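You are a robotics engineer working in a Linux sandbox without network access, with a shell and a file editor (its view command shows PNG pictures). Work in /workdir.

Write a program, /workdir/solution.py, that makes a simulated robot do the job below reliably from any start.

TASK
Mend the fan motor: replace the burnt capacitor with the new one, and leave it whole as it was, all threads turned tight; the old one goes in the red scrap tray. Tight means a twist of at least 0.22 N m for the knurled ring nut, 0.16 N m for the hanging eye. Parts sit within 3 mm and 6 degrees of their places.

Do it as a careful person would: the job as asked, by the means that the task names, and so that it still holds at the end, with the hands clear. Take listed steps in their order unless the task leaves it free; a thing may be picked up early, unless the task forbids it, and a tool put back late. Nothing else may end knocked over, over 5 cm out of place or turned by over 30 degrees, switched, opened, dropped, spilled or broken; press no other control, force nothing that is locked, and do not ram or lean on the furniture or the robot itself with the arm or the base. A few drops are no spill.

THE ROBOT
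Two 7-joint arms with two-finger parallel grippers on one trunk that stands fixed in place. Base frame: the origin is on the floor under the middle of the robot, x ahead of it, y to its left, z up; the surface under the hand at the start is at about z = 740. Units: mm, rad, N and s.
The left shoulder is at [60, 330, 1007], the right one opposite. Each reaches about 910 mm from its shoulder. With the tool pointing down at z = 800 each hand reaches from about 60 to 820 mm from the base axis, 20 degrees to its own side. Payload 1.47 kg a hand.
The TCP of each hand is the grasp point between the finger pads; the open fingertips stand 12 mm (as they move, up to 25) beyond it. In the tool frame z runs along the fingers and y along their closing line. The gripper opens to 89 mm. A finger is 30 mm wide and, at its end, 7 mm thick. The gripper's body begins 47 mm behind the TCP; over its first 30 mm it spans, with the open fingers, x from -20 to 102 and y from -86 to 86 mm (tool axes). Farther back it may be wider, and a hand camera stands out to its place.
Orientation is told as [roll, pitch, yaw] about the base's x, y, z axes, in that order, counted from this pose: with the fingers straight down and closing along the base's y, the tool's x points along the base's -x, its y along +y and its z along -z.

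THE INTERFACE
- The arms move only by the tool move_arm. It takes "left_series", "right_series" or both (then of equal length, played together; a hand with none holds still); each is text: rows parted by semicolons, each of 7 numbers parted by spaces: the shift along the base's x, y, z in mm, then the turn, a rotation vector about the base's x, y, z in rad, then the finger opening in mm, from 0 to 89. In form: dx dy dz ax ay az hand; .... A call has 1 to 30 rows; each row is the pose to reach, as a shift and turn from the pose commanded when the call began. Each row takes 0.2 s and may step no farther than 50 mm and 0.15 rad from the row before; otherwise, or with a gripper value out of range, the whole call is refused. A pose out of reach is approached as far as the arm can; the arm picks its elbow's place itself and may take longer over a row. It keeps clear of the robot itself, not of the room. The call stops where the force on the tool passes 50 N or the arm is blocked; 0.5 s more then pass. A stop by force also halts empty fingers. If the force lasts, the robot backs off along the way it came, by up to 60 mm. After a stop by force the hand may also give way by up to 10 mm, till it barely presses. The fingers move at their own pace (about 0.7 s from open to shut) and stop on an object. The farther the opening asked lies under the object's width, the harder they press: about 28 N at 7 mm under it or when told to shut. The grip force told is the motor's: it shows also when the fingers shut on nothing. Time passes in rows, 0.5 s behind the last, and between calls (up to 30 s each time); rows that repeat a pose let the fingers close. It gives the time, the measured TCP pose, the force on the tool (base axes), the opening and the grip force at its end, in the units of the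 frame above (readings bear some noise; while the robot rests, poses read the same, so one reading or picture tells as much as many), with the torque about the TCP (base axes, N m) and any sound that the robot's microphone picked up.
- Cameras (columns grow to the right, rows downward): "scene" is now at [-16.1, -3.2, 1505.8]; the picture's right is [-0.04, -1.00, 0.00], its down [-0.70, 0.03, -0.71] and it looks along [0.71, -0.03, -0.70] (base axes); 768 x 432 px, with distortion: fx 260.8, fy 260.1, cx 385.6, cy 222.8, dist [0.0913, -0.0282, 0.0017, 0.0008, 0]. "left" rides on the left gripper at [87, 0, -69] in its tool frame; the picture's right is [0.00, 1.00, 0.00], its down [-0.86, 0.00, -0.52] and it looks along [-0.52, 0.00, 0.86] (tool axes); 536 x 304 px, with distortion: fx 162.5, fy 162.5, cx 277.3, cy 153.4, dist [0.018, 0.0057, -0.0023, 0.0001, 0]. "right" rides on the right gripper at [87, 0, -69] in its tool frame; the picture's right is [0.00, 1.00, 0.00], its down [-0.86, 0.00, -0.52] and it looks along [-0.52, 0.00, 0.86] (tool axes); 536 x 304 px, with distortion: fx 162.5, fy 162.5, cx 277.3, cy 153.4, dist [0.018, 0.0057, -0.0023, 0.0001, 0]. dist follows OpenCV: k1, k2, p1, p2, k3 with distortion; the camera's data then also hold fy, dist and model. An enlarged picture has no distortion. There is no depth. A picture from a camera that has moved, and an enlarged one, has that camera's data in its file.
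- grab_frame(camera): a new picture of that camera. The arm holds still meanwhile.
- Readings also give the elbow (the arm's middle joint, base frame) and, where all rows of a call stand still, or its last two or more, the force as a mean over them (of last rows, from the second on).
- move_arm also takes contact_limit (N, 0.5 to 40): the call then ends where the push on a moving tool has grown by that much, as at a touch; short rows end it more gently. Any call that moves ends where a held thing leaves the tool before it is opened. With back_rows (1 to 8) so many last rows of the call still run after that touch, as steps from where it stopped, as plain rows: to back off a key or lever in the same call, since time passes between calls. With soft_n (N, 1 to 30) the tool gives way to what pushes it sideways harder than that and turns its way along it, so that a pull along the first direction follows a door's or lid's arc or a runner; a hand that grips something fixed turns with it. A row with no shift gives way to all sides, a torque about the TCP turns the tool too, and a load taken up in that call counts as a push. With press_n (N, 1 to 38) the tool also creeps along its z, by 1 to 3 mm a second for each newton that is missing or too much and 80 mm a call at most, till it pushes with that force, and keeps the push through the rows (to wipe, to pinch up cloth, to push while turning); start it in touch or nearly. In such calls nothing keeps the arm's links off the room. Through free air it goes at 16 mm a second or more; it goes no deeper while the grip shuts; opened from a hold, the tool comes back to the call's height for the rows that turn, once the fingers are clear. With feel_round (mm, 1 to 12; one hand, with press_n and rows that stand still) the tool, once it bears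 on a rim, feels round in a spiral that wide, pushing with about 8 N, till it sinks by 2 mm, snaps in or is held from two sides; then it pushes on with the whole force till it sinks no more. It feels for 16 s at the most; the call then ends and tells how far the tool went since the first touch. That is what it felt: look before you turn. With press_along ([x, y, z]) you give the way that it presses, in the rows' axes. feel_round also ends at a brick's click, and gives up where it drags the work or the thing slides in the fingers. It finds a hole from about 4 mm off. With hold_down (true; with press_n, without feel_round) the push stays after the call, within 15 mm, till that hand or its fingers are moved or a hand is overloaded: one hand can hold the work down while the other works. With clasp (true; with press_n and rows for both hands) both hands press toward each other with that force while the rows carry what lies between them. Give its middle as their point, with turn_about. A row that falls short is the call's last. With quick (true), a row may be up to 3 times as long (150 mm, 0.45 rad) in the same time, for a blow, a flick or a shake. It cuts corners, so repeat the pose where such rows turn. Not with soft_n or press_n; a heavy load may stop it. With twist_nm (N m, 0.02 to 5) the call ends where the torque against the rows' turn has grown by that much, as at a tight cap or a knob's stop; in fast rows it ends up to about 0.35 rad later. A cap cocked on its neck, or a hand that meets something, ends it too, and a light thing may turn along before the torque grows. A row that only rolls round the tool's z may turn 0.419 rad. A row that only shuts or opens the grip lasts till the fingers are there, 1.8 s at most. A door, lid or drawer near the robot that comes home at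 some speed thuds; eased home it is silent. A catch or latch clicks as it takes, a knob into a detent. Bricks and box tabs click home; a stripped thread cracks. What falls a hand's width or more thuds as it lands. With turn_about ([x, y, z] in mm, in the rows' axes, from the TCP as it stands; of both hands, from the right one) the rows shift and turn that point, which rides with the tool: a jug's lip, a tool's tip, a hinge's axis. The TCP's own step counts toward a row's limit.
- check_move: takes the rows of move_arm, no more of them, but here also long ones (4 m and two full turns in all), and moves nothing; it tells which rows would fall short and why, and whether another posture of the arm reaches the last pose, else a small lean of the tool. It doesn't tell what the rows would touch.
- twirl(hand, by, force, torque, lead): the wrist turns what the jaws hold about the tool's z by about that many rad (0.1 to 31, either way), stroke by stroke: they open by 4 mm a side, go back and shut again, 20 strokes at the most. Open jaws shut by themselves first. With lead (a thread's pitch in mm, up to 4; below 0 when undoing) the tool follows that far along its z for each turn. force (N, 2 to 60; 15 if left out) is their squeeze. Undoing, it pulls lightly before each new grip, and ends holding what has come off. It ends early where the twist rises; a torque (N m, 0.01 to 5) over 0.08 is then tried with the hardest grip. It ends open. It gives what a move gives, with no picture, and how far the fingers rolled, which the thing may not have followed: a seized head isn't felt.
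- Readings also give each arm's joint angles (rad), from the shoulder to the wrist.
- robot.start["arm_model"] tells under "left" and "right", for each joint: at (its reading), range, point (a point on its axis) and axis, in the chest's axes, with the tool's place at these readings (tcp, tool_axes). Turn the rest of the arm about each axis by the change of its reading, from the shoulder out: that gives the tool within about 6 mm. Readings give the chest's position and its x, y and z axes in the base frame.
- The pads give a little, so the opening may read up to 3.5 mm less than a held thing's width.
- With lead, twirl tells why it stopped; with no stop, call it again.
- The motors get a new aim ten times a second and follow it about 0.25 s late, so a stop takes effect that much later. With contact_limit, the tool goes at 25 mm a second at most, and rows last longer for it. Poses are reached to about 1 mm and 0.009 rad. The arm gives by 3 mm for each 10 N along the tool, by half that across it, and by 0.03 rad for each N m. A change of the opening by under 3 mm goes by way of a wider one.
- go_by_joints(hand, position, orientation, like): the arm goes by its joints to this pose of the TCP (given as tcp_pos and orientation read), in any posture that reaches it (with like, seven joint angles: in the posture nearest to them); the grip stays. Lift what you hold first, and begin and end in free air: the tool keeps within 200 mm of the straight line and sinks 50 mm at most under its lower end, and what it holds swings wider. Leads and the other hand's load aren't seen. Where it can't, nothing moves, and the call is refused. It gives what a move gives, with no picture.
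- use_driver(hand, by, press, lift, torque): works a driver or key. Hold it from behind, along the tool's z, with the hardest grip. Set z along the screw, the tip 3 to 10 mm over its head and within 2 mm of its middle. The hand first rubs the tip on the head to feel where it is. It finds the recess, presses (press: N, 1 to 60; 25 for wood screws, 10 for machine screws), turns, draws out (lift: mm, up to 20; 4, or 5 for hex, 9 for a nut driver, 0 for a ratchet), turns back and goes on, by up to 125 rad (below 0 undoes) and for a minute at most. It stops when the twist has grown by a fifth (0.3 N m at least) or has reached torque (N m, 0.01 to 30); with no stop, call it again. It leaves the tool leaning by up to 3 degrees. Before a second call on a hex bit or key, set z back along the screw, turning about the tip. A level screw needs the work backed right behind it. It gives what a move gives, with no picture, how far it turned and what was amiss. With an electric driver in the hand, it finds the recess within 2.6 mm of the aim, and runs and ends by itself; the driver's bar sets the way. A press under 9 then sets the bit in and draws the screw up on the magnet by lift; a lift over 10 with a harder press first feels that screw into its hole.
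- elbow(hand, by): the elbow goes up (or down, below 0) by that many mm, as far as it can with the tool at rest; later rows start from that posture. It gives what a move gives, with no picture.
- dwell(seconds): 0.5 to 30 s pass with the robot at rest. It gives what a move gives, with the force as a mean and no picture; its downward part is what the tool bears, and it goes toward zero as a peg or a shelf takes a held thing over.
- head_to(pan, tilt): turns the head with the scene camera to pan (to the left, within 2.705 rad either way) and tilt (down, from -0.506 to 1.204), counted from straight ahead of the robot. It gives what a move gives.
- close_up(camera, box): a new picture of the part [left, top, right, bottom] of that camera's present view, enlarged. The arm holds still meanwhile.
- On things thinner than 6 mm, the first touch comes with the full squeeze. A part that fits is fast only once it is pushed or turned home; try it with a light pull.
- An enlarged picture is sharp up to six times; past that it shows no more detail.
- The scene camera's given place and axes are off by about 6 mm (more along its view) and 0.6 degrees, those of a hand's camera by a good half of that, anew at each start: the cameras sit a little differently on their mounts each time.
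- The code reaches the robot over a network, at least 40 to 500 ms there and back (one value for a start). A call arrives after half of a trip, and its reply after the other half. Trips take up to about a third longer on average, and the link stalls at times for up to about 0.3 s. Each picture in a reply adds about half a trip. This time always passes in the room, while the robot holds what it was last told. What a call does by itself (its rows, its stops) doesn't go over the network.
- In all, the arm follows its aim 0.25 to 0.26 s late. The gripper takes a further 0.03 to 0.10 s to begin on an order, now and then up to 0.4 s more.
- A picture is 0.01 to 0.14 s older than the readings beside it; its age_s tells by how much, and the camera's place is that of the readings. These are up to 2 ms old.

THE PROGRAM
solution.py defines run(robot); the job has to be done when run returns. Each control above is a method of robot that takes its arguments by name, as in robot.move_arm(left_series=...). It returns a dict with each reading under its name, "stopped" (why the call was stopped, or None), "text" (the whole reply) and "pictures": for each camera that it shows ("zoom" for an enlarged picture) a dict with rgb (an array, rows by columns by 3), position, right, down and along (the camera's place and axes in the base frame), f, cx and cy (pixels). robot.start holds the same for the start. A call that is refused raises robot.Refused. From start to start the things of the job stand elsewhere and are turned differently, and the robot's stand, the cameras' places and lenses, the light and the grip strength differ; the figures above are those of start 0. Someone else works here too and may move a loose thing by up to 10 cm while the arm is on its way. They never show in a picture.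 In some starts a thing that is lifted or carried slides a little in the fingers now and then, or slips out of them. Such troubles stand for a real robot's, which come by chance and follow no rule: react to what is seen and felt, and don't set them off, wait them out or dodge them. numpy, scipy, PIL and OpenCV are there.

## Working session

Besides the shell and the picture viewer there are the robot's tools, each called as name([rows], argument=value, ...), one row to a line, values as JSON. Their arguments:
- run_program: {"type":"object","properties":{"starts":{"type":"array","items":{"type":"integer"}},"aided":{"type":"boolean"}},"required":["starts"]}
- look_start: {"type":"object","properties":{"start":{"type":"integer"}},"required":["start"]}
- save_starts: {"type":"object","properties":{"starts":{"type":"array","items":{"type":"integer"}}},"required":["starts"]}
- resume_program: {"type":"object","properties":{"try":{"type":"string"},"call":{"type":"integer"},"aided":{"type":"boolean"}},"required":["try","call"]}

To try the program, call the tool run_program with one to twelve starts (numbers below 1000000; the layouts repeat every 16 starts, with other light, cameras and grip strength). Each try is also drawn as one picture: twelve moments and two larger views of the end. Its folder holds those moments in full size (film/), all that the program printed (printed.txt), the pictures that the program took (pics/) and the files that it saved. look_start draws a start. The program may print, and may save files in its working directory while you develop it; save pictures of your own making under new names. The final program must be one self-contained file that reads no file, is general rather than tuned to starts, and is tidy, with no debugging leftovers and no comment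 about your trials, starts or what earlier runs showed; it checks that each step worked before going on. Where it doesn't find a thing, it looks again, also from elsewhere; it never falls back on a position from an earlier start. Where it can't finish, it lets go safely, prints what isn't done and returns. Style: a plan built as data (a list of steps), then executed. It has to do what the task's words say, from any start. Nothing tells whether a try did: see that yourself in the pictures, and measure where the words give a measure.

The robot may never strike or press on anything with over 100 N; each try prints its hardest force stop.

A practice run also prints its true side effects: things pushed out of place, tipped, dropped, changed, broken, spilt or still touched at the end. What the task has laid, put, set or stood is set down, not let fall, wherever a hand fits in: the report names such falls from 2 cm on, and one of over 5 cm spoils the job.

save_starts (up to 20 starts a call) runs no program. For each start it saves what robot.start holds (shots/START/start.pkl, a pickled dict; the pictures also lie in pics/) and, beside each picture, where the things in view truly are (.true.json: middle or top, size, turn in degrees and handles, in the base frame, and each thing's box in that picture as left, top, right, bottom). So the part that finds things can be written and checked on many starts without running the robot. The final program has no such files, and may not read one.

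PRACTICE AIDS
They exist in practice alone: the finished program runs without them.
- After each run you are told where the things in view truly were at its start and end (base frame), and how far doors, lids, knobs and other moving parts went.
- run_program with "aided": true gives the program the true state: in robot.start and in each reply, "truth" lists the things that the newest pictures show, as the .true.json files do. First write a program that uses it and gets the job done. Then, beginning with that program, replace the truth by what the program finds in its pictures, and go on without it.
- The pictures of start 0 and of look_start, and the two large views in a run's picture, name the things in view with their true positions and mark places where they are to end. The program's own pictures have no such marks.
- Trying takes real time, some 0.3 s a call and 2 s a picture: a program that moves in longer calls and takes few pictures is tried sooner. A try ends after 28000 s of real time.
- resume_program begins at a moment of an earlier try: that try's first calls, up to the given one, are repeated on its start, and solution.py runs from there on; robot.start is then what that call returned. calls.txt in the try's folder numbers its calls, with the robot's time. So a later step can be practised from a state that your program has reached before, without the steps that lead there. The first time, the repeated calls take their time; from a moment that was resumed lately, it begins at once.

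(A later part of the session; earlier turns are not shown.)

```bash
cd /workdir; cat src/40_bench.py src/50_mover.py src/55_finder.py
```

```text
# ---------------------------------------------------------------- the bench

CELL = 4.0
GRID = np.stack(np.meshgrid(np.arange(100, 1200, CELL), np.arange(-760, 860, CELL), indexing="ij"), -1)


def cell_of(points):
    index = np.clip(np.round((points[..., :2] - GRID[0, 0]) / CELL), 0, np.array(GRID.shape[:2]) - 1).astype(int)
    return index[..., 0], index[..., 1]


def relief(pieces):
    """A chart of the tops of convex pieces."""
    chart = np.zeros(GRID.shape[:2], np.float32)
    for piece in sorted(pieces, key=lambda piece: piece[:, 2].max()):
        corners = np.int32((piece[:, 1::-1] - GRID[0, 0, ::-1]) / CELL * 16)
        cv2.fillConvexPoly(chart, cv2.convexHull(corners), float(piece[:, 2].max()), shift=4)
    return chart


def disc(radius):
    return cv2.getStructuringElement(cv2.MORPH_ELLIPSE, (2 * round(radius / CELL) + 1,) * 2)


def widened(chart, margin):
    return cv2.dilate(np.float32(chart), disc(margin))


def patches(mask, narrowest):
    """The connected patches of a mask without its narrow parts: for each cell, the area of its patch."""
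    _, labels, stats, _ = cv2.connectedComponentsWithStats(cv2.morphologyEx(np.uint8(mask), cv2.MORPH_OPEN, disc(narrowest / 2)))
    return (labels > 0) * stats[labels, cv2.CC_STAT_AREA] * CELL ** 2


def hull(mask):
    return relief([np.c_[GRID[mask], np.ones(mask.sum())]] if mask.any() else []) > 0


def overlap(terrain, points):
    """How far a cloud of points (or each of several) must rise to be clear of a terrain."""
    return (terrain[cell_of(points)] - points[..., 2]).max(-1)


class Bench:
    """What is known of the table: where it is free, and where the motor, the leaflet and the loose things are."""

    def __init__(self):
        self.level = 740.0
        self.free = self.top = np.zeros(GRID.shape[:2], bool)
        self.leaflet = np.zeros(GRID.shape[:2], np.float32)
        self.motor, self.eye_yaw = None, 0.0
        self.poses = {}  # of the parts that rest somewhere
        self.lost = {}   # the parts to be looked for, each with the point where to look first

    def cells(self, height=0.0):
        return np.dstack([GRID, np.full(GRID.shape[:2], self.level + height)])

    def chart(self, view):
        """Finds the table top, the motor and the leaflet in a picture from the head."""
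        areas = patches(view.sample(view.tint("grey") * (view.slopes[0] < 0.025), self.cells()) > 0.5, 12)
        self.free = areas >= max(areas.max(), 1)
        self.top = hull(self.free)
        radii = np.hypot(*np.mgrid[-32:33, -32:33]) * CELL
        housing, board = np.float32(radii < 80), np.float32((radii > 85) & (radii < 125))
        cream = cv2.filter2D(view.sample(view.tint("cream"), self.cells(HOUSING_HEIGHT)), -1, housing / housing.sum())
        wood = cv2.filter2D(view.sample(view.tint("wood"), self.cells(BOARD_HEIGHT)), -1, board / board.sum())
        likeness = cream * wood * self.top
        if likeness.max() < 0.08:
            raise Trouble("the motor is not in sight")
        self.place_motor(upright(self.cells()[likeness == likeness.max()][0]))
        outline = self.motor.carry(turned((120, 0), (120, 62), (80, 120), (35, 215)))
        behind_motor = relief([view.on_level(view.project(outline), self.level)]) > 0
        loose = widened(view.sample(view.tint("red") + view.tint("blue"), self.cells()), 16) > 0.5
        behind_leaflet = hull(patches(self.top & ~self.free & ~loose & ~behind_motor, 35) > 100 ** 2)
        self.leaflet = widened(np.minimum(LEAFLET_SLOPE * CELL * np.cumsum(behind_leaflet, axis=0), LEAFLET_HEIGHT), 8)

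    def place_motor(self, pose, parts=(EYE, NUT, CANOPY, CLIP, OLD)):
        self.motor, self.level = pose, pose.pos[2]
        self.poses.update({part: self.seat(part) for part in parts})

    def lose(self, part, pose=None):
        """Notes that a part is no longer where it was thought to be."""
        self.lost[part] = self.poses.pop(part, pose).carry(part.middle)

    def seat(self, part):
        return self.motor @ upright([part.seat[0], 0.0, part.seat[1]], self.eye_yaw if part is EYE else 0.0)

    def on_seat(self, part):
        """Whether a part stands in its place on the motor, be it home or loose."""
        local = self.seat(part).inverse() @ self.poses.get(part, upright([0, 0, 0]))
        return np.hypot(*local.pos[:2]) < 6 and -4 < local.pos[2] < 22 and local.axes[2, 2] > 0.96

    def in_tray(self, part):
        return part in self.poses and (np.abs((self.poses[TRAY].inverse() @ self.poses[part]).carry(part.middle)) < [45, 60, 30]).all()

    def terrain(self, margin, skip=()):
        """A chart of the heights of all that stands on the table, widened by a margin."""
        pieces = [self.motor.carry(piece) for piece in BOARD + HOUSING + FITTINGS]
        pieces += [pose.carry(piece) for part, pose in self.poses.items() if part not in skip for piece in part.pieces]
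        return widened(np.maximum(relief(pieces), self.level + self.leaflet), margin)

    def airspace(self):
        """The heights that a travelling hand stays above. A lost part may be anywhere."""
        unseen = max((2 * part.radius if part.toppled else part.height for part in self.lost), default=0.0)
        return np.maximum(self.terrain(14), self.level + unseen) + 20

    def spots(self, room):
        """Places on the table that are far enough from its edge and from all that stands on it."""
        free = self.free & (self.terrain(0) < self.level + 1)
        return self.cells()[::4, ::4][cv2.distanceTransform(np.uint8(free), cv2.DIST_L2, 5)[::4, ::4] * CELL > room]

    def supports(self, part, place):
        """The heights of what a part may rest on near a place."""
        if part is TRAY:
            return [self.level]
        near = level_distance(GRID, place) < part.radius + 15
        heights, counts = np.unique(self.terrain(0, [part])[near], return_counts=True)
        heights = list(heights[(counts > 0.2 * counts.max(initial=0)) | (heights < self.level + 1)]) or [self.level]
        if level_distance(self.seat(part).pos, place) < 30:
            heights += [self.seat(part).pos[2], self.seat(part).pos[2] + 7]
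        return heights

    def sightings(self, view, part):
        """Places where a picture shows a part's colour: first on the open table, then on the motor and in the tray."""
        view = view.shrunk(min(1.0, 0.6 * (view.pos[2] - self.level) / view.f))
        ground = view.on_level(np.dstack(np.mgrid[:view.rgb.shape[0], :view.rgb.shape[1]][::-1]), self.level)
        terrain, points = self.terrain(12), ground.copy()
        for z in np.arange(self.level + 4, min(view.pos[2] - 20, terrain.max()), 8):
            higher = view.pos + (ground - view.pos) * (view.pos[2] - z) / (view.pos[2] - self.level)
            hit = terrain[cell_of(higher)] >= z
            points[hit] = higher[hit]
        cells = cell_of(points)
        covered = terrain > self.terrain(12, [other for other in self.poses if other is not TRAY])
        known = (covered | (widened(self.leaflet, 12) > 0) | ~self.top)[cells]
        distances = np.linalg.norm(points - view.pos, axis=-1)
        share = ramp(view.tint(part.tint, view.f / np.median(distances)), 0.4, 0.7) * ~known
        areas = share * (distances / view.f) ** 2 * (((points - view.pos) @ view.pose.axes[:, 2]) / distances) ** 3
        places = []
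        for zone in (points[..., 2] < self.level + 1, points[..., 2] >= self.level + 1):
            chart = np.zeros(GRID.shape[:2], np.float32)
            np.add.at(chart, cells, areas * zone)
            for _ in range(3):
                mass = cv2.filter2D(chart, -1, np.float32(disc(1.2 * part.radius)))
                if mass.max() < 0.2 * part.size ** 2:
                    break
                peak = GRID[mass == mass.max()][0]
                near = zone & (level_distance(points, peak) < 1.2 * part.radius + CELL)
                place = np.average(points[near], axis=0, weights=areas[near])
                places.append(view.on_level(view.project(place), place[2] + part.height / 2))
                chart[level_distance(GRID, peak) < 2 * part.radius] = 0
        return places


# ---------------------------------------------------------------- getting about

def upper_corners(values):
    """The indices of the corners of the upper hull of evenly spaced values."""
    corners = []
    for k, value in enumerate(values):
        while len(corners) > 1:
            a, b = corners[-2:]
            if values[b] > values[a] + (value - values[a]) * (b - a) / (k - a) + 1:
                break
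            corners.pop()
        corners.append(k)
    return corners


class Mover:
    """Takes the hands about over the bench, one at a time."""

    def __init__(self, robot):
        self.robot = robot
        self.hands = self.left, self.right = Hand(robot, "left"), Hand(robot, "right")
        self.bench = Bench()
        self.working = None

    def rest(self):
        """Takes the working hand up and aside."""
        if self.working:
            self.travel(self.working, self.working.rest_pose())
            self.working = None

    def travel(self, hand, goal):
        """Takes a hand to a pose, over whatever stands in the way. Close to things it comes down gently."""
        if self.working is not hand:
            self.rest()
            self.working = hand
        swing, outline = hand.swing_to(goal), hand.outline()
        way, _ = hand.way_to(goal, swing)
        shares = np.linspace(0, 1, 41)
        lifts = np.maximum(overlap(self.bench.airspace(), np.array([way(t).carry(outline) for t in shares])), 0)
        corners = upper_corners(lifts)
        for before, k in zip([0] + corners, corners):
            if k or lifts[0] > 3:
                hand.go(way(shares[k]).shifted(lifts[k] * UP), swing * (shares[k] - shares[before]))
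                if hand.stopped:
                    hand.stay(4)
                    raise Trouble(f"the {hand.side} hand was stopped on its way")
        if lifts[-1] > 1:
            hand.go(goal, step=5, contact_limit=8)
        hand.expect(goal)

    def come_down(self, hand, tool, part):
        """Brings the open fingers down round a part."""
        top = self.bench.poses[part].carry(part.points)[:, 2].max()
        above = tool.shifted((top + 20 - tool.carry(hand_points(hand.grip))[:, 2].min()) * UP)
        self.travel(hand, above)
        hand.settle(above, within=1.5)
        if not hand.go(tool, step=5, contact_limit=8) and hand.pos[2] > tool.pos[2] + 2:
            self.bench.lose(part)
            hand.go(above, step=10)
            raise Trouble(f"the fingers met something at the {part.name}")
        hand.settle(tool)

    def touch_top(self, part, reach, force):
        """Feels for a part on its seat with the fingertips and presses on it; tells how far it stands over the seat."""
        hand = self.left
        opening = 0.0 if part is EYE else 8.0 if part.seat[0] else 22.0
        top = self.bench.seat(part).pos + (part.height + fingertip(opening)) * UP
        if level_distance(hand.pos, top) < 5 and hand.pose.axes[2, 2] < -0.999:
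            above = tool_pose(top + reach * UP, hand.pose.yaw)
            hand.go(above, step=15)
        else:
            above = tool_pose(top + reach * UP, self.bench.motor.yaw)
            self.travel(hand, above)
        hand.set_grip(opening)
        hand.settle(above, within=1.0)
        excess = -math.inf
        if hand.lower(reach + 9):
            hand.stay(6, press_n=force)
            excess = hand.pos[2] - top[2]
        hand.shift(20 * UP, step=10)
        return excess


# ---------------------------------------------------------------- finding things

class Finder(Mover):
    """Keeps the bench up to date from the cameras and by touch."""

    def __init__(self, robot):
        super().__init__(robot)
        self.head = Camera(robot)
        self.cameras = {hand: Camera(robot, hand) for hand in self.hands}

    def overview(self):
        self.rest()
        return self.head.look(block((260, 1050), (-480, 620), (self.bench.level,)))

    def survey(self):
        """Takes the arms out of the head's view and charts the table."""
        bench = self.bench
        for hand in self.hands:
            hand.grip = 89.0
            if not hand.go(hand.rest_pose(), hand.swing_to(hand.rest_pose())):
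                raise Trouble(f"the {hand.side} hand did not get out of the way")
        self.robot.head_to(pan=0.0, tilt=0.8)
        self.head.look()
        view = self.overview()
        self.head.learn_grey(bench.cells()[40:175:4, 90:290:4].reshape(-1, 3), view)
        bench.chart(view)
        for camera in self.cameras.values():
            camera.learn_grey(bench.spots(20))
        for part in (NEW, TRAY):
            bench.lost[part] = next(iter(bench.sightings(view, part)), bench.motor.pos)

    def measure_motor(self):
        """Looks at the motor's vents from all sides and touches its top; this also calibrates the left camera."""
        hand, camera, bench = self.left, self.cameras[self.left], self.bench
        hand.grip = 89.0
        sightings = []
        for roll, lean in ((2.4, 0.0), (1.6, 0.3), (0.8, 0.0), (0.0, 0.4), (-0.8, 0.0), (-1.6, -0.3), (-2.4, 0.0)):
            foot = bench.motor.pos
            inward = unit((hand.shoulder - foot) * [1, 1, 0])
            tool = tool_pose(foot + 240 * UP + 45 * inward, hand.bearing(foot) + math.pi + roll, lean)
            self.travel(hand, tool.shifted(-tool.axes[:, 2] * [120, 120, 0]))
            view = camera.look(turned((95 if sightings else 130, HOUSING_HEIGHT)) + foot)
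            if vents := find_vents(view, foot, bench.level + HOUSING_HEIGHT):
                sightings.append((camera.reading, vents[0]))
                bench.place_motor(upright([*vents[1], bench.level]))
        if len(sightings) < 5:
            raise Trouble("the motor's vents are not in sight")
        bench.place_motor(calibrate(camera, sightings, bench.motor.pos, 10.0))
        excess = self.touch_top(EYE, 15, 4.0)
        if not abs(excess) < 8:
            raise Trouble("the top of the motor is not where it was seen")
        bench.place_motor(calibrate(camera, sightings, bench.motor.pos + excess * UP, 0.1))

    # ------------------------------------------------------------ looking closely

    def viewpoint(self, hand, target, distance, yaw, part=None):
        """A pose near a yaw from which a hand's camera sees a point from at least a distance, or None."""
        mount, outline = self.cameras[hand].mount, hand.outline()
        airspace, terrain = self.bench.airspace(), self.bench.terrain(0, [part])
        choices = itertools.product((0, 30, 60, 100, 150), (0.0, 0.3, 0.55, -0.25), SWINGS)
        for farther, lean, swing in sorted(choices, key=lambda c: c[0] / 150 + abs(c[1]) + abs(c[2])):
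            tool = tool_pose([0, 0, 0], yaw + swing, lean)
            tool = tool.shifted(target - (tool @ mount).carry((distance + farther) * UP))
            sight = np.linspace(target, (tool @ mount).pos, 40)[6:]
            if hand.reaches(tool) and overlap(airspace, tool.carry(outline)) < 0 and overlap(terrain, sight) < 0:
                return tool
        return None

    def look_at(self, part, place, hands, yaw=None):
        """Close pictures of a place, or None. The calibrated left camera takes two, a quarter turn apart."""
        distance = 140 + 1.2 * part.radius
        for hand in hands:
            if not hand.load:
                hand.grip = 89.0
            if tool := self.viewpoint(hand, place, distance, hand.pose.yaw if yaw is None else yaw, part):
                tools, views = [tool], []
                if hand is self.left:
                    tools.insert(0, self.viewpoint(hand, place, distance, tool.yaw - math.copysign(1.6, hand.roll_for(tool)), part))
                for tool in tools:
                    self.travel(hand, tool)
                    views.append(self.cameras[hand].look(ball(place, part.radius + 28)))
                return Matcher(views[::-1], part, place)
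        return None

    def inspect(self, part, place, hands=None, yaw=None):
        """Looks closely for a part near a place and notes how it rests; tells whether it is there."""
        for _ in range(3):
            matcher = self.look_at(part, place, hands or self.hands, yaw)
            if not matcher:
                return False
            match = matcher.fit_resting([[*place[:2], height] for height in self.bench.supports(part, place)])
            if not match.good:
                return False
            before, place = place, match.pose.carry(part.middle)
            known = self.bench.poses.get(part)
            same = known and part.period == ROUND and min(known.axes[2, 2], match.pose.axes[2, 2]) > 0.999
            self.bench.poses[part] = Pose(match.pose.pos, known.axes) if same else match.pose
            self.bench.lost.pop(part, None)
            if level_distance(before, place) < 20:
                break
        return True

    def confirm(self, part, hand, yaw=None):
        """Looks whether a part is still in its place, and for it if not; tells whether it was."""
        before = self.bench.poses[part]
        if not self.inspect(part, before.carry(part.middle), [hand], yaw):
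            self.bench.lose(part)
            self.search(part)
            return False
        return level_distance(self.bench.poses[part].pos, before.pos) < 20

    def see_eye(self):
        """Finds which way the eye's ring stands on the shaft."""
        pose = self.bench.poses[EYE]
        matcher = self.look_at(EYE, pose.carry(EYE.middle), [self.left], self.bench.motor.yaw + 0.7)
        match = matcher and matcher.fit([pose.spun(k * ROUND) for k in range(12)], 0, SPIN)
        if not match or match.outline < 0.3:
            raise Trouble("the hanging eye is not to be made out")
        self.bench.poses[EYE] = match.pose

    def note_eye(self):
        self.see_eye()
        self.bench.eye_yaw = self.bench.poses[EYE].yaw - self.bench.motor.yaw

    def see_socket(self):
        """Finds on which side of the shaft the clip sits."""
        bench = self.bench
        matcher = self.look_at(CANOPY, bench.seat(CANOPY).carry(25 * UP), [self.left], bench.motor.yaw)
        if not matcher:
            raise Trouble("no hand can look at the socket")
        matcher = Matcher(matcher.views, CLIP, bench.seat(CLIP).pos)
        motors = [bench.motor.spun(k * 2 * math.pi / VENT_COUNT) for k in range(VENT_COUNT)]
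        matches = [matcher.judge(motor @ bench.motor.inverse() @ bench.seat(CLIP)) for motor in motors]
        best = np.argmax([match.score for match in matches])
        if matches[best].fill < 0.4:
            raise Trouble("the clip is not to be made out")
        bench.place_motor(motors[best], (CLIP, OLD))

    # ------------------------------------------------------------ searching

    def look_round(self, place):
        """A wide picture of the table round a place, or None."""
        target = np.array([*place[:2], max(self.bench.terrain(10)[cell_of(place)], self.bench.level + 100)])
        for hand in self.hands:
            if tool := self.viewpoint(hand, target, 190, hand.pose.yaw):
                self.travel(hand, tool)
                return self.cameras[hand].look()
        return None

    def outlooks(self, place):
        """Pictures of the table: round a place, from the head, and from all sides of the motor."""
        yield self.look_round(place)
        yield self.overview()
        for k in range(6):
            yield self.look_round(self.bench.motor.carry(rot_z(k * math.pi / 3) @ [-170, 0, 0]))

    def search(self, part):
        """Finds a lost part."""
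        bench = self.bench
        if part not in bench.lost:
            return
        place = bench.lost[part]
        if part in (EYE, NUT, CANOPY) and level_distance(place, bench.motor.pos) < 70:
            excess = self.touch_top(part, 225 - part.seat[1] - part.height, 4.0)
            if -3 < excess < 20:
                bench.poses[part] = bench.seat(part).shifted(excess * UP)
                if part is EYE:
                    self.see_eye()
                del bench.lost[part]
                return
        if self.inspect(part, np.array([*place[:2], min(bench.supports(part, place))]) + part.middle):
            return
        tried = []
        for view in filter(None, self.outlooks(place)):
            for sighting in bench.sightings(view, part):
                if all(level_distance(sighting, other) > 15 for other in tried):
                    tried.append(sighting)
                    if self.inspect(part, sighting):
                        return
        raise Trouble(f"the {part.name} is nowhere to be seen")
```

```bash
cd /workdir; cat src/60_handler.py src/70_job.py src/80_plan.py
```

```text
# ---------------------------------------------------------------- picking up and setting down

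@dataclass(frozen=True, eq=False)
class Grasp:
    hand: Hand
    tool: Pose            # in the part's frame
    width: float
    opening: float
    tipping: float = 0.0  # the turn about the closing line before the part is set down

    def fits(self, pose, terrain):
        tool = pose @ self.tool
        return self.hand.reaches(tool) and overlap(terrain, tool.carry(hand_points(self.width, self.opening))) < -0.5


def plain_grasps(hand, part, pose):
    """The grasps with which an upright part goes on to the motor, the deeper ones first."""
    yaws = sorted(np.arange(0, 2 * math.pi - 0.01, part.period), key=lambda yaw: abs(hand.roll_for(pose.spun(yaw))))
    opening = part.opening if hand.side == "left" else min(part.width + 36, 89)
    return [Grasp(hand, tool_pose((part.grip + less) * UP, yaw), part.width, opening)
            for less in ((0, 5) if part.seat[0] else (0,)) for yaw in yaws]


def level_pinches(part, pose):
    """The pinches of a resting part that have a level closing line: the point, the tool's yaw and the width."""
    for (height, line, width), side in itertools.product(part.pinches, (1, -1)):
        x, y, z = side * pose.axes @ line
        if abs(z) < 0.3:
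            yield height * UP, math.atan2(-x, y), width


def pinch_grasp(hand, part, pose, pinch, lean, tipping=0.0, deepest=6):
    """The grasp whose pads cover a pinch best, with the fingertips clear of the table before and after the tipping."""
    point, yaw, width = pinch
    axes = pose.axes.T @ tool_pose(point, yaw, lean).axes
    aside, depth = (values.ravel() for values in np.mgrid[-12:13, -3:deepest + 1])
    cover = np.minimum(depth, 15 - np.abs(aside)) - 0.01 * np.abs(aside)
    for up, corner in itertools.product((pose.axes[2], turn(-tipping * axes[:, 1]) @ pose.axes[2]), (-15, 15)):
        heights = (point + np.outer(corner - aside, axes[:, 0]) + np.outer(depth, axes[:, 2])) @ up
        cover[heights < (part.points @ up).min() + 1.3] = -math.inf
    best = np.argmax(cover)
    tool = Pose(point - axes @ [aside[best], 0, fingertip(width) - depth[best]], axes)
    return Grasp(hand, tool, width, min(width + (22 if hand.side == "left" else 36), 89), tipping)


def tipping_grasps(hand, part, pose):
    """The grasps by which a toppled part can be turned upright, or else on to its side."""
    grasps = []
    for pinch in level_pinches(part, pose):
        x, y, z = pose.axes[:, 2] @ rot_z(pinch[1])
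        angle = math.atan2(-x, z) % (2 * math.pi)
        if abs(y) < 0.3 and 0.1 < angle < 3.6:
            tipping = min(angle, 1.7) if angle < 2.7 else math.pi / 2
            grasps.append(pinch_grasp(hand, part, pose, pinch, -0.36 * tipping, tipping))
    return grasps


def any_grasps(hands, part, pose):
    """The grasps by which a part can be taken to a better place."""
    for lean, deepest, hand in itertools.product((0.0, 0.2, -0.2, 0.4, -0.4), (6, 1), hands):
        for pinch in level_pinches(part, pose):
            yield pinch_grasp(hand, part, pose, pinch, lean, deepest=deepest)


class Handler(Finder):
    """Picks parts up and sets them down."""

    def close_on(self, hand, part, width):
        opening = hand.grip
        hand.set_grip(0.0)
        if not width - 4.5 < hand.opening < width + 2.5:
            self.bench.lose(part)
            hand.set_grip(opening)
            raise Trouble(f"the fingers missed the {part.name}")
        hold = hand.pose.inverse() @ self.bench.poses.pop(part)
        hand.load, hand.load_width, hand.hold = part, width, hold.shifted(-hold.carry(part.middle) * Y)
        hand.snapped = False

    def let_go(self, hand, pose, opening):
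        part, hand.load = hand.load, None
        self.bench.poses[part] = pose
        hand.set_grip(opening)

    def pick(self, part, grasp):
        hand, pose = grasp.hand, self.bench.poses[part]
        hand.grip = grasp.opening
        self.come_down(hand, pose @ grasp.tool, part)
        self.close_on(hand, part, grasp.width)
        hand.shift(22 * UP, step=8)

    def set_down(self, hand, pose):
        """Lowers the held part till it rests, and lets it go."""
        part, tool = hand.load, pose @ hand.hold.inverse()
        self.travel(hand, tool.shifted(25 * UP))
        if not hand.lower(hand.pos[2] - tool.pos[2] + 12):
            raise Trouble(f"the {part.name} found nothing to rest on")
        error = hand.pos - tool.pos
        self.let_go(hand, pose.shifted(error * [1, 1, 0]), hand.load_width + 12)
        hand.shift(45 * UP, step=15)
        if abs(error[2]) > 5:
            self.confirm(part, hand)

    def useful_grasps(self, part, pose, taker):
        """The grasps that bring a part into the taker's hand as it is needed, or nearer to that."""
        if pose.axes[2, 2] > 0.99:
            return plain_grasps(taker, part, pose)
        if part is OLD:
            return [pinch_grasp(taker, part, pose, pinch, 0.0) for pinch in level_pinches(part, pose)]
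        return tipping_grasps(taker, part, pose)

    def choose_grasp(self, part, taker, hands):
        """A grasp for one of the hands, or None; and whether it is the one that the taker needs."""
        pose = self.bench.poses[part]
        terrains = [self.bench.terrain(margin, [part]) for margin in (12, 4)]
        useful = self.useful_grasps(part, pose, taker) if taker in hands else []
        for grasps in (useful, any_grasps(hands, part, pose)):
            for terrain, grasp in itertools.product(terrains, grasps):
                if grasp.fits(pose, terrain):
                    return grasp, grasps is useful and not grasp.tipping
        return None, False

    def spot_for(self, hand, taker, tipping):
        """A pose on the table for the held part, from which the taker can go on."""
        part, terrain = hand.load, self.bench.terrain(15)
        axes = turn(tipping * hand.pose.axes[:, 1]) @ hand.pose.axes @ hand.hold.axes
        if axes[2, 2] > 0.99:
            axes = rot_z(Pose(hand.pos, axes).yaw)
        placing = Grasp(hand, hand.hold.inverse(), hand.load_width, hand.load_width + 12)
        grasps = self.useful_grasps(part, Pose(hand.pos, axes), taker)
        spots = self.bench.spots(part.radius + 50)
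        for spot in spots[np.argsort(level_distance(spots, hand.pos))]:
            if all(280 < level_distance(spot, arm.shoulder) < 630 for arm in (hand, taker)):
                for swing in SWINGS:
                    pose = part.resting(rot_z(swing) @ axes, spot)
                    if (1.0 if tipping > 0.8 else -1.0) < abs(hand.roll_for(pose @ placing.tool)) < 2.3 and placing.fits(pose, terrain):
                        if not grasps or any(abs(taker.roll_for(pose @ g.tool)) < 2.2 and g.fits(pose, terrain) for g in grasps):
                            return pose
        raise Trouble(f"there is no room for the {part.name}")

    def park(self, hand, taker, tipping=0.0):
        self.set_down(hand, self.spot_for(hand, taker, tipping))

    def fetch(self, part, taker):
        """Gets a part into the taker's hand; if need be it is first turned upright or taken to a better place."""
        for _ in range(10):
            grasp, _ = self.choose_grasp(part, taker, sorted(self.hands, key=lambda hand: hand is not taker))
            if not grasp:
                self.bench.lose(part)
                break
            hand = grasp.hand
            if self.confirm(part, hand, (self.bench.poses[part] @ grasp.tool).yaw):
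                grasp, needed = self.choose_grasp(part, taker, [hand])
                if grasp:
                    self.pick(part, grasp)
                    if needed:
                        return
                    self.park(hand, taker, grasp.tipping)
        raise Trouble(f"the fingers cannot get at the {part.name}")

    def free_hands(self):
        """Sets down what the hands hold; what is fast on the motor is let go there."""
        for hand in self.hands:
            if part := hand.load:
                if hand.comes_up():
                    self.park(hand, hand)
                else:
                    self.let_go(hand, hand.pose @ hand.hold, hand.load_width + 16)
                    self.bench.lose(part)


# ---------------------------------------------------------------- the work on the motor

LOOSEN, TIGHTEN = 1, -1


class Job(Handler):
    """The left hand does the work on the motor; the right one helps with what is out of its reach."""

    def way_out(self, part):
        inward = unit((self.left.shoulder - self.bench.motor.pos) * [1, 1, 0])
        return [aside * inward + up * UP for aside, up in part.way_out]

    def grip_on_seat(self, part, direction=LOOSEN):
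        """Grips a part on the motor, with room for the wrist to roll in a direction."""
        hand, pose = self.left, self.bench.poses[part]
        tools = [tool_pose(pose.pos + part.grip * UP, pose.yaw + yaw) for yaw in np.arange(0, 2 * math.pi - 0.01, part.period)]
        if part.seat[0]:
            tool = min(tools, key=lambda tool: abs(wrap(tool.yaw - self.bench.motor.yaw)))
        else:
            tool = min((tool for tool in tools if direction * hand.roll_for(tool) > -2.2), key=lambda tool: direction * hand.roll_for(tool))
        hand.grip = part.opening
        self.come_down(hand, tool, part)
        self.close_on(hand, part, part.width)

    def let_go_on_seat(self, part, height=0.0):
        foot = self.bench.seat(part).pos + height * UP
        self.let_go(self.left, upright(foot, (self.left.pose @ self.left.hold).yaw), part.opening)

    def regrip(self, part, height, direction):
        """Opens, rolls back as far as the wrist allows and grips the threaded part again."""
        hand = self.left
        self.let_go_on_seat(part, height)
        back = -direction * part.period * math.floor((direction * hand.wrist_roll + ROLL_LIMIT + 0.1) / part.period)
        tool = tool_pose(self.bench.poses[part].pos + part.grip * UP, hand.pose.yaw + back)
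        hand.roll(back)
        hand.settle(tool, tries=2)
        self.close_on(hand, part, part.width)

    # ------------------------------------------------------------ taking apart

    def unscrew(self, part, height):
        hand = self.left
        for _ in range(16):
            angle = ROLL_LIMIT - hand.wrist_roll
            rise = part.pitch * angle / (2 * math.pi)
            hand.roll(angle, rise, soft_n=2)
            height += rise
            if hand.comes_up():
                return
            self.regrip(part, height, LOOSEN)
        raise Trouble(f"the {part.name} does not come off its thread")

    def lift_out(self, part):
        hand = self.left
        seated = self.bench.seat(part).pos - hand.pose.axes @ hand.hold.pos
        for offset in self.way_out(part):
            if seated[2] + offset[2] > hand.pos[2] and not hand.go(Pose(seated + offset, hand.pose.axes), step=10):
                hand.stay(4)
                raise Trouble(f"the {part.name} does not come off")

    def take_off(self, part):
        height = self.bench.poses[part].pos[2] - self.bench.seat(part).pos[2]
        self.grip_on_seat(part)
        if part.pitch:
            self.unscrew(part, height)
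        else:
            self.left.shift(9 * UP, step=1.5)
        self.lift_out(part)

    def put_aside(self, part):
        """Takes a part off the motor and stands it on the table."""
        bench = self.bench
        self.search(part)
        if bench.on_seat(part):
            self.take_off(part)
        elif bench.poses[part].carry(part.points)[:, 2].min() > bench.level + 5:
            self.fetch(part, self.left)
        else:
            return
        self.park(self.left, self.left)

    def tray_place(self, hand, hold, axes):
        """A pose in the tray for the burnt capacitor, held in a way, or None; and how far the hand has to lean for it."""
        tray, terrain = self.bench.poses[TRAY], self.bench.terrain(8, [OLD])
        placing = Grasp(hand, hold.inverse(), OLD.width, OLD.width + 12)
        inward = unit((hand.shoulder - tray.pos) * [1, 1, 0])
        square = tray.yaw - Pose(tray.pos, axes @ hold.axes.T).yaw
        for lean, nearer, quarter in itertools.product((0.0, 0.2, 0.4), (0, 12), (0, 2, 1, 3)):
            turned_axes = turn(lean * np.cross(UP, inward)) @ rot_z(square + quarter * math.pi / 2) @ axes
            pose = OLD.resting(turned_axes, tray.pos + TRAY_FLOOR * UP + nearer * inward)
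            if placing.fits(pose, terrain) and abs(hand.roll_for(pose @ placing.tool)) < 2.6:
                return pose, lean
        return None, math.inf

    def scrap(self):
        """Lays the burnt capacitor in the tray and looks that it is there."""
        bench = self.bench
        self.search(TRAY)
        self.search(OLD)
        if not bench.in_tray(OLD):
            hand = min(self.hands, key=lambda hand: self.tray_place(hand, tool_pose(OLD.grip * UP, 0).inverse(), np.eye(3))[1])
            if bench.on_seat(OLD):
                self.take_off(OLD)
                if hand is not self.left:
                    self.park(self.left, hand)
            if not hand.load:
                self.fetch(OLD, hand)
            self.confirm(TRAY, hand)
            pose, _ = self.tray_place(hand, hand.hold, hand.pose.axes @ hand.hold.axes)
            if not pose:
                raise Trouble("the scrap tray is out of reach")
            self.set_down(hand, pose)
        self.confirm(OLD, self.working)
        if not bench.in_tray(OLD):
            bench.lose(TRAY)
            raise Trouble("the burnt capacitor is not in the tray")

    # ------------------------------------------------------------ putting together

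    def bring_over(self, part):
        """Brings the held part over its seat; gives the tool's pose for the part seated."""
        hand, seat = self.left, self.bench.seat(part)
        spins = sorted(np.arange(0, 2 * math.pi - 0.01, part.period), key=lambda spin: abs(wrap(spin)))
        goals = [seat.spun(spin) @ hand.hold.inverse() for spin in spins]
        if part.pitch:
            goal = max((goal for goal in goals if hand.roll_for(goal) < 2.1), key=hand.roll_for)
        elif part.seat[0]:
            goal = min(goals, key=lambda goal: abs(wrap(goal.yaw - seat.yaw)))
        else:
            goal = next(goal for goal in goals if -3.0 < hand.roll_for(goal) < 2.5)
        first, *others = [goal.shifted(offset) for offset in self.way_out(part)[::-1]]
        self.travel(hand, first)
        for tool in others:
            hand.go(tool, step=6, contact_limit=5)
        return goal

    def offer(self, part):
        """Brings the held part down on to its seat, or to the start of its thread."""
        hand, goal = self.left, self.bring_over(part)
        end = goal.pos[2] + part.thread

        def is_down():
            return hand.snapped or hand.pos[2] < end + 3.5
        if not hand.stopped:
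            hand.settle(goal.shifted(self.way_out(part)[0]), within=0.4)
            hand.lower(hand.pos[2] - end + 4)
            hand.stay(10, press_n=part.push, soft_n=3)
            if not is_down():
                hand.stay(3, press_n=max(part.push, 8), feel_round=5)
        if not is_down():
            self.lift_out(part)
            raise Trouble(f"the {part.name} does not go into its place")

    def push_home(self, part):
        """Lets go and presses on the part; tells whether it is home."""
        if self.left.load:
            self.let_go_on_seat(part)
        return abs(self.touch_top(part, 15, part.push)) < 2.5 and (self.left.snapped or part is CANOPY)

    def run_down(self, part):
        """Turns a part down its thread till the twist rises; tells whether it then stands on its seat."""
        hand = self.left
        for _ in range(3):
            if not hand.load:
                self.grip_on_seat(part, TIGHTEN)
            for _ in range(16):
                hand.roll(-ROLL_LIMIT - hand.wrist_roll, step=0.3, press_n=4, soft_n=2, twist_nm=0.1)
                if hand.stopped:
                    break
                self.regrip(part, 1.5, TIGHTEN)
            caught = bool(hand.stopped)
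            self.let_go_on_seat(part, 1.0)
            if abs(self.touch_top(part, 22, 4.0)) < 2.5:
                return True
            if not caught:
                break
        return False

    def tighten(self, part):
        """Turns a part on in small steps till the twist is well over what is asked."""
        hand, twists = self.left, []
        self.grip_on_seat(part, TIGHTEN)
        while len(twists) < 24 and sum(twists[-3:]) / 3 < 1.5 * part.tight and max(twists, default=0) < 0.55:
            hand.roll(-0.05, rest=3)
            twists.append(hand.twist)
        self.let_go_on_seat(part)
        hand.shift(25 * UP, step=10)
        if len(twists) == 24 and np.mean(twists[-10:]) < 1.1 * part.tight:
            raise Trouble(f"the {part.name} is not tight")

    def mount(self, part):
        """Puts a part in its place on the motor and makes it fast."""
        self.search(part)
        if not self.bench.on_seat(part):
            self.fetch(part, self.left)
            self.offer(part)
        if not (self.run_down(part) if part.pitch else self.push_home(part)):
            self.bench.lose(part)
            self.put_aside(part)
            raise Trouble(f"the {part.name} did not go home")
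        if part.pitch:
            self.tighten(part)


# ---------------------------------------------------------------- the plan

PLAN = [
    ("chart the table", Job.survey),
    ("measure the motor", Job.measure_motor),
    ("note how the hanging eye stands", Job.note_eye),
    ("find the new capacitor", Job.search, NEW),
    ("find the scrap tray", Job.search, TRAY),
    ("unscrew the hanging eye", Job.put_aside, EYE),
    ("unscrew the ring nut", Job.put_aside, NUT),
    ("lift off the canopy", Job.put_aside, CANOPY),
    ("find the socket", Job.see_socket),
    ("pull off the clip", Job.put_aside, CLIP),
    ("lay the burnt capacitor in the scrap tray", Job.scrap),
    ("plug in the new capacitor", Job.mount, NEW),
    ("push on the clip", Job.mount, CLIP),
    ("put on the canopy", Job.mount, CANOPY),
    ("screw on the ring nut and tighten it", Job.mount, NUT),
    ("screw on the hanging eye and tighten it", Job.mount, EYE),
    ("take the hands clear", Job.rest),
]
ATTEMPTS = 7


def carry_out(job, action, *arguments):
    """Tries a step, each time from the state that the last trouble left; tells whether it is done."""
    for _ in range(ATTEMPTS):
        try:
            job.free_hands()
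            action(job, *arguments)
            return True
        except (Trouble, job.robot.Refused) as trouble:
            print(f"Trouble: {trouble}.")
            if isinstance(trouble, Dropped):
                job.bench.lose(trouble.part, trouble.pose)
    return False


def run(robot):
    job = Job(robot)
    for index, (_, action, *arguments) in enumerate(PLAN):
        if not carry_out(job, action, *arguments):
            carry_out(job, Job.rest)
            print("Not done: " + "; ".join(name for name, *_ in PLAN[index:-1]) + ".")
            return
    print("The fan motor is mended.")
```

```bash
cd /workdir; cat dev/watch.py dev/log.py dev/ds.py dev/rec.py dev/short.py; ls runs | tail -5; ls runs/018_start2; grep '^   #' runs/018_start2/log.txt | head -60
```

```text
TRUE = {EYE: 'hanging eye', NUT: 'knurled ring nut', CANOPY: 'canopy', CLIP: 'retaining clip', OLD: 'burnt capacitor', NEW: 'new capacitor', TRAY: 'fan scrap tray'}
import time as _time
def _f(a, n=1): return np.round(np.asarray(a, float), n).tolist()
def _wrap(cls, name, after=None, before=None):
    fn = getattr(cls, name)
    def call(self, *a, **k):
        if before: before(self, *a, **k)
        r = fn(self, *a, **k)
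        if after: after(self, r, *a, **k)
        return r
    setattr(cls, name, call)
def _looked(self, view, points=None):
    LOG.records[-1]['extra'] = dict(view=(view.pose.pos, view.pose.axes), grey=self.grey.copy())
_wrap(Camera, 'look', _looked)
def _truth(part, pose):
    t = next((t for t in (LOG.records[-1]['truth'] or []) if t['name'] == TRUE[part]), None)
    if not t: return ''
    if part is TRAY: return f"ERR {_f(pose.pos + [0, 0, 4] - t['top'])} yaw {math.degrees(wrap(2 * (pose.yaw - math.radians(t['yaw'] + 90))) / 2):.0f}"
    dy = math.degrees(wrap((pose.yaw - math.radians(t['yaw'] + (180 if part is EYE else 90))) * 2 * math.pi / part.period) * part.period / 2 / math.pi)
    return f"ERR {_f(pose.carry(part.middle) - t['centre'])} yaw {dy:.0f} true tilt {t.get('tilt')} at {t['centre']}"
def _fitted(self, m, places):
    LOG.records[-1]['extra'].update(part=self.part.name, places=places, n=len(self.views), pose=(m.pose.pos, m.pose.axes))
    LOG.say('FIT', self.part.name, len(self.views), 'views', _f(m.pose.pos), 'tilt %.0f' % math.degrees(math.acos(np.clip(m.pose.axes[2, 2], -1, 1))), 'levels', _f([p[2] for p in places], 0),
            'score %.2f o %.2f f %.2f' % (m.score, m.outline, m.fill), 'GOOD' if m.good else 'BAD', _truth(self.part, m.pose), 'cpu %.1f' % (_time.process_time() - self._t))
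_wrap(Matcher, 'fit_resting', _fitted, lambda self, places: setattr(self, '_t', _time.process_time()))
_wrap(Mover, 'touch_top', lambda s, r, part, *a: LOG.say('TOP', part.name, '%.1f' % r, 'snapped', s.left.snapped))
_wrap(Finder, 'see_eye', lambda s, r: LOG.say('EYE', _truth(EYE, s.bench.poses[EYE])))
_wrap(Finder, 'see_socket', lambda s, r: LOG.say('SOCKET', _truth(CLIP, s.bench.poses[CLIP])))
_wrap(Finder, 'measure_motor', lambda s, r: LOG.say('MOTOR', _f(s.bench.motor.pos, 2), _f(s.bench.motor.yaw, 3), _truth(CANOPY, s.bench.poses[CANOPY])))
_wrap(Bench, 'sightings', lambda s, r, view, part: (LOG.records[-1]['extra'].update(sight=part.name), LOG.say('SIGHT', part.name, _f(r, 0), _truth(part, upright([0, 0, 0]))[-30:])))
_wrap(Handler, 'pick', None, lambda s, part, g: LOG.say('PICK', part.name, g.hand.side, 'tool', _f(g.tool.pos), 'lean %.2f' % math.acos(-np.clip((s.bench.poses[part] @ g.tool).axes[2, 2], -1, 1)), 'width', g.width, 'tipping %.2f' % g.tipping))
_wrap(Handler, 'set_down', None, lambda s, hand, pose: LOG.say('SET', hand.load.name, _f(pose.pos), 'yaw %.2f' % pose.yaw))
_wrap(Job, 'offer', lambda s, r, part: LOG.say('OFFERED', part.name, _f((s.left.pose @ s.left.hold).pos - s.bench.seat(part).pos)))
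_carry = carry_out
_print = print
def print(*a, **k):
    if k: return _print(*a, **k)
    _print(f'[{LOG._n}]', *a); LOG.say('PRINT', *a)
def carry_out(job, action, *arguments):
    LOG.tag = action.__name__ + ''.join(' ' + a.name for a in arguments); LOG.say('=====', LOG.tag)
    return _carry(job, action, *arguments)

import pickle, traceback
class Logged:
    """Dev harness: logs every call to a file."""
    def __init__(self, robot):
        self._r = robot; self.start = robot.start; self.Refused = robot.Refused
        self._f = open('log.txt', 'w'); self._n = 0; self.truth = {}; self.records = []; self.last = robot.start
        self._note(robot.start)
    def _note(self, r):
        for t in r.get('truth', []) or []: self.truth[t['name']] = t
    def say(self, *a):
        print('   #', *a, file=self._f, flush=True)
    def __getattr__(self, name):
        fn = getattr(self._r, name)
        def call(**kw):
            self._n += 1
            try: r = fn(**kw)
            except Exception as e:
                print(self._n, name, 'REFUSED', e, file=self._f, flush=True); raise
            s = 'right' if ('right_series' in kw or kw.get('hand') == 'right') else 'left'
            k2 = {k: v for k, v in kw.items() if not k.endswith('_series')}
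            rows = kw.get(s + '_series', '').split(';')
            last = ' '.join(f'{float(v):.3g}' for v in rows[-1].split())
            if s + '_tcp_pos' in r:
                self.last = r
                print(f"{self._n} t={r['time']} {s[0]} {name if name != 'move_arm' else ''}[{len(rows)}: {last}]{k2 or ''} p={r[s+'_tcp_pos']} o={r[s+'_orientation']} F={r[s+'_wrist_force']} T={r[s+'_ft_torque']} op={r[s+'_opening']} j7={r[s+'_joint angles'][6]:.2f}",
                      ('STOP ' + r['stopped'][:90].replace('(left hand): ', '').replace('stopped in ', '').replace('the force on the tool ', '')[:48]) if r['stopped'] else '',
                      [l[:160] for l in r['text'].split('\n') if not l.startswith(('left', 'right', 'chest', 'head', 'time', 'stop'))] or '', file=self._f, flush=True)
            else:
                print(self._n, name, last, k2, r['text'][:200] if name == 'check_move' else '', file=self._f, flush=True)
            if r.get('pictures'):
                self._note(r)
                for key, p in r['pictures'].items():
                    self.records.append(dict(n=self._n, tag=getattr(self, 'tag', ''), camera=kw.get('camera'), pic={k: v for k, v in p.items()}, truth=r.get('truth'), extra=getattr(self, 'extra', None),
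                        state={k: v for k, v in self.last.items() if k.startswith(('left', 'right', 'time'))}))
            return r
        return call
    tag = ''; extra = None
    def close(self):
        self._f.close()
        for rec in self.records:
            rec['pic']['png'] = cv2.imencode('.png', rec['pic'].pop('rgb'))[1]
        pickle.dump(self.records, open('records.pkl', 'wb'))

_run = run
def run(robot):
    global LOG
    LOG = Logged(robot)
    try:
        _run(LOG)
    except Exception:
        LOG.say(traceback.format_exc()); print(traceback.format_exc()[-300:])
    finally:
        LOG.close()
import sys,json,glob,time; sys.path.insert(0,'/workdir/dev')
from rec import *
import pickle
for f in sorted(glob.glob('/workdir/src/*.py')):
    if not (globals().get('PARTIAL') and f>'/workdir/src/4'): exec(open(f).read())
PARTS={p.name:p for p in (EYE,NUT,CANOPY,CLIP,OLD,NEW,TRAY)}
PARTS['knurled ring nut']=NUT
TRUE = {EYE: 'hanging eye', NUT: 'knurled ring nut', CANOPY: 'canopy', CLIP: 'retaining clip', OLD: 'burnt capacitor', NEW: 'new capacitor', TRAY: 'fan scrap tray'}
class FakeRobot:
    def __init__(s,k): s.start=pickle.load(open(f'/workdir/shots/{k%16}/start.pkl','rb'))
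OFF=np.array([[0,-0.8555,-0.5178],[1,0,0],[0,-0.5178,0.8555]]).T@[86.6,0,-69.3]
def start_of(run):
    return int(run.split('start')[1])
def mount_off(run,side):
    import os
    j=json.load(open(f'/workdir/runs/{run}/pics/000_{side}.json')); return j
def axes_of(p): return pose_of(p).axes
def view_of(r,grey=None):
    p=r['pic']; a=axes_of(p)
    if r['camera']=='scene': return View(p,pose_of(p),grey)
    if 'view' in (r.get('extra') or {}): return View(p,Pose(*r['extra']['view']),r['extra']['grey'])
    e=r['extra']['error']; tcp=np.array(r['state'][r['camera']+'_tcp_pos'])
    return View(p,Pose(tcp+a@(r['extra'].get('off',OFF)+e[:3]),a@turn(e[3:])),grey)
def tool_of(r):
    s=r['state']; c=r['camera']; return Pose(np.array(s[c+'_tcp_pos']),Rotation.from_euler('xyz',s[c+'_orientation']).as_matrix()@TOOL_DOWN)
def entry(r,part):
    for t in r['truth'] or []:
        if t['name']==TRUE[part]: return t
def true_pose(r,part):
    t=entry(r,part)
    if t is None: return None
    pos = np.array(t['top']) - [0, 0, 4] if part is TRAY else np.array([*t['centre'][:2], t['foot_top_z'][0]])
    return upright(pos, math.radians(t['yaw'] + (180 if part is EYE else 90)))
def overlay(v,part,pose,im=None,col=(0,255,0)):
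    im=np.uint8(v.rgb).copy() if im is None else im
    m=np.zeros(im.shape[:2],np.uint8)
    for piece in part.pieces: cv2.fillConvexPoly(m,cv2.convexHull(np.int32(np.round(v.project(pose.carry(piece))*16))),255,cv2.LINE_8,4)
    cs,_=cv2.findContours(m,cv2.RETR_LIST,cv2.CHAIN_APPROX_NONE); cv2.drawContours(im,cs,-1,col,1); return im
import pickle, cv2, numpy as np, sys
def load(run):
    R = pickle.load(open(f'/workdir/runs/{run}/records.pkl','rb'))
    for r in R:
        r['pic']['rgb'] = cv2.imdecode(r['pic'].pop('png'), cv2.IMREAD_COLOR)
    return R
def sheet(imgs, out, cols=3, width=520):
    ims=[]
    for im in imgs:
        h=int(round(im.shape[0]*width/im.shape[1])); ims.append(cv2.resize(im,(width,h),interpolation=cv2.INTER_AREA))
    H=max(i.shape[0] for i in ims); rows=(len(ims)+cols-1)//cols
    S=np.zeros((rows*H,cols*width,3),np.uint8)
    for k,i in enumerate(ims): S[(k//cols)*H:(k//cols)*H+i.shape[0],(k%cols)*width:(k%cols+1)*width]=i
    cv2.imwrite(out,S[:,:,::-1])
if __name__=='__main__':
    out=sys.argv[1]; cols=int(sys.argv[2]); width=int(sys.argv[3]); tags=sys.argv[4].split(',')
    ims=[]
    for run in sys.argv[5:]:
        for r in load(run):
            if r['tag'] in tags or tags==['*']: ims.append(r['pic']['rgb'])
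    sheet(ims,out,cols,width); print(len(ims), ims[0].shape)
import sys,re
# compact view of a log: short.py file from to
f=sys.argv[1]; a=int(sys.argv[2]) if len(sys.argv)>2 else 0; b=int(sys.argv[3]) if len(sys.argv)>3 else 10**9
n=0
for l in open(f):
    m=re.match(r'(\d+) ',l)
    if m: n=int(m.group(1))
    if a<=n<=b:
        l=l.rstrip().replace(', ',',').replace("'",'').replace('contact_limit','cl').replace('changed by as much as was asked','cl')
        l=re.sub(r' o=\[([^,]*),([^,]*),([^\]]*)\]',lambda m:' yaw=%.2f'%float(m.group(3))+('' if abs(float(m.group(1)))+abs(float(m.group(2)))<0.02 else ' tilt=%s,%s'%(m.group(1),m.group(2))),l)
        l=re.sub(r' T=\[[^,]*,[^,]*,([^\]]*)\]',r' Tz=\1',l)
        l=re.sub(r'F=\[([^\]]*)\]',lambda m:'F='+','.join('%.0f'%float(v) for v in m.group(1).split(',')),l)
        print(l[:260])
016_start28
016_start31
017_start2
017_start3
018_start2
calls.txt
film
film.png
log.txt
pics
printed.txt
records.pkl
solution.py
   # ===== survey
   # SIGHT new capacitor [[679.0, -109.0, 754.0]] lt 0 at [685.0, -113.0, 754.0]
   # SIGHT scrap tray [[506.0, -205.0, 755.0]] -501.0, 200.0, -740.0] yaw -87
   # ===== measure_motor
   # TOP hanging eye 0.1 snapped False
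   # ===== note_eye
   # EYE ERR [0.2, -0.2, -0.4] yaw 0 true tilt 0 at [600.0, 50.0, 920.0]
   # ===== search new capacitor
   # PRINT Trouble: the left hand did not get to its goal.
   # FIT new capacitor 2 views [684.6, -112.8, 740.1] tilt 0 levels [740.0] score 2.10 o 0.84 f 0.65 GOOD ERR [-0.4, 0.2, 0.1] yaw -0 true tilt 0 at [685.0, -113.0, 754.0] cpu 4.2
   # ===== search scrap tray
   # FIT scrap tray 2 views [500.4, -200.2, 740.1] tilt 0 levels [740.0] score 3.71 o 0.90 f 0.92 GOOD ERR [-0.6, -0.2, 0.1] yaw 0 cpu 2.2
   # ===== put_aside hanging eye
   # SET hanging eye [404.0, 56.0, 740.1] yaw 1.14
   # ===== put_aside ring nut
   # SET ring nut [548.0, 248.0, 740.1] yaw -2.64
   # ===== put_aside canopy
   # SET canopy [372.0, 200.0, 740.1] yaw -0.00
   # ===== see_socket
   # ===== put_aside clip
   # SET clip [404.0, -56.0, 740.1] yaw -0.00
   # ===== scrap
   # FIT scrap tray 2 views [502.2, -199.9, 740.1] tilt 0 levels [740.0] score 2.36 o 0.71 f 0.80 GOOD ERR [1.2, 0.1, 0.1] yaw 0 cpu 1.9
   # SET burnt capacitor [502.3, -199.8, 744.2] yaw 1.52
   # FIT burnt capacitor 2 views [502.6, -199.9, 744.1] tilt 0 levels [744.0] score 1.42 o 0.56 f 0.84 GOOD ERR [0.6, 0.1, 0.1] yaw -1 true tilt 0 at [502.0, -200.0, 758.0] cpu 2.6
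   # ===== mount new capacitor
   # PRINT Trouble: the fingers cannot get at the new capacitor.
   # FIT new capacitor 2 views [684.5, -112.8, 740.1] tilt 0 levels [740.0] score 2.37 o 0.95 f 0.69 GOOD ERR [-0.5, 0.2, 0.1] yaw -0 true tilt 0 at [685.0, -113.0, 754.0] cpu 4.3
   # PRINT Trouble: the fingers cannot get at the new capacitor.
   # FIT new capacitor 2 views [683.4, -113.3, 740.1] tilt 0 levels [740.0] score 1.79 o 0.74 f 0.64 GOOD ERR [-1.6, -0.3, 0.1] yaw -0 true tilt 0 at [685.0, -113.0, 754.0] cpu 5.4
   # PRINT Trouble: the fingers cannot get at the new capacitor.
   # FIT new capacitor 2 views [682.9, -115.6, 740.1] tilt 0 levels [740.0] score 1.43 o 0.65 f 0.61 GOOD ERR [-2.1, -2.6, 0.1] yaw -0 true tilt 0 at [685.0, -113.0, 754.0] cpu 4.9
   # PRINT Trouble: the fingers cannot get at the new capacitor.
   # FIT new capacitor 2 views [684.1, -112.7, 740.1] tilt 0 levels [740.0] score 1.68 o 0.71 f 0.62 GOOD ERR [-0.9, 0.3, 0.1] yaw -0 true tilt 0 at [685.0, -113.0, 754.0] cpu 4.2
   # PRINT Trouble: the fingers cannot get at the new capacitor.
   # FIT new capacitor 2 views [684.7, -112.2, 740.1] tilt 0 levels [740.0] score 2.45 o 1.01 f 0.69 GOOD ERR [-0.3, 0.8, 0.1] yaw 0 true tilt 0 at [685.0, -113.0, 754.0] cpu 4.3
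   # PRINT Trouble: the fingers cannot get at the new capacitor.
   # FIT new capacitor 2 views [684.7, -112.5, 740.1] tilt 0 levels [740.0] score 2.41 o 0.97 f 0.69 GOOD ERR [-0.3, 0.5, 0.1] yaw -0 true tilt 0 at [685.0, -113.0, 754.0] cpu 4.8
   # PRINT Trouble: the fingers cannot get at the new capacitor.
   # ===== rest
   # PRINT Not done: plug in the new capacitor; push on the clip; put on the canopy; screw on the ring nut and tighten it; screw on the hanging eye and tighten it.
```

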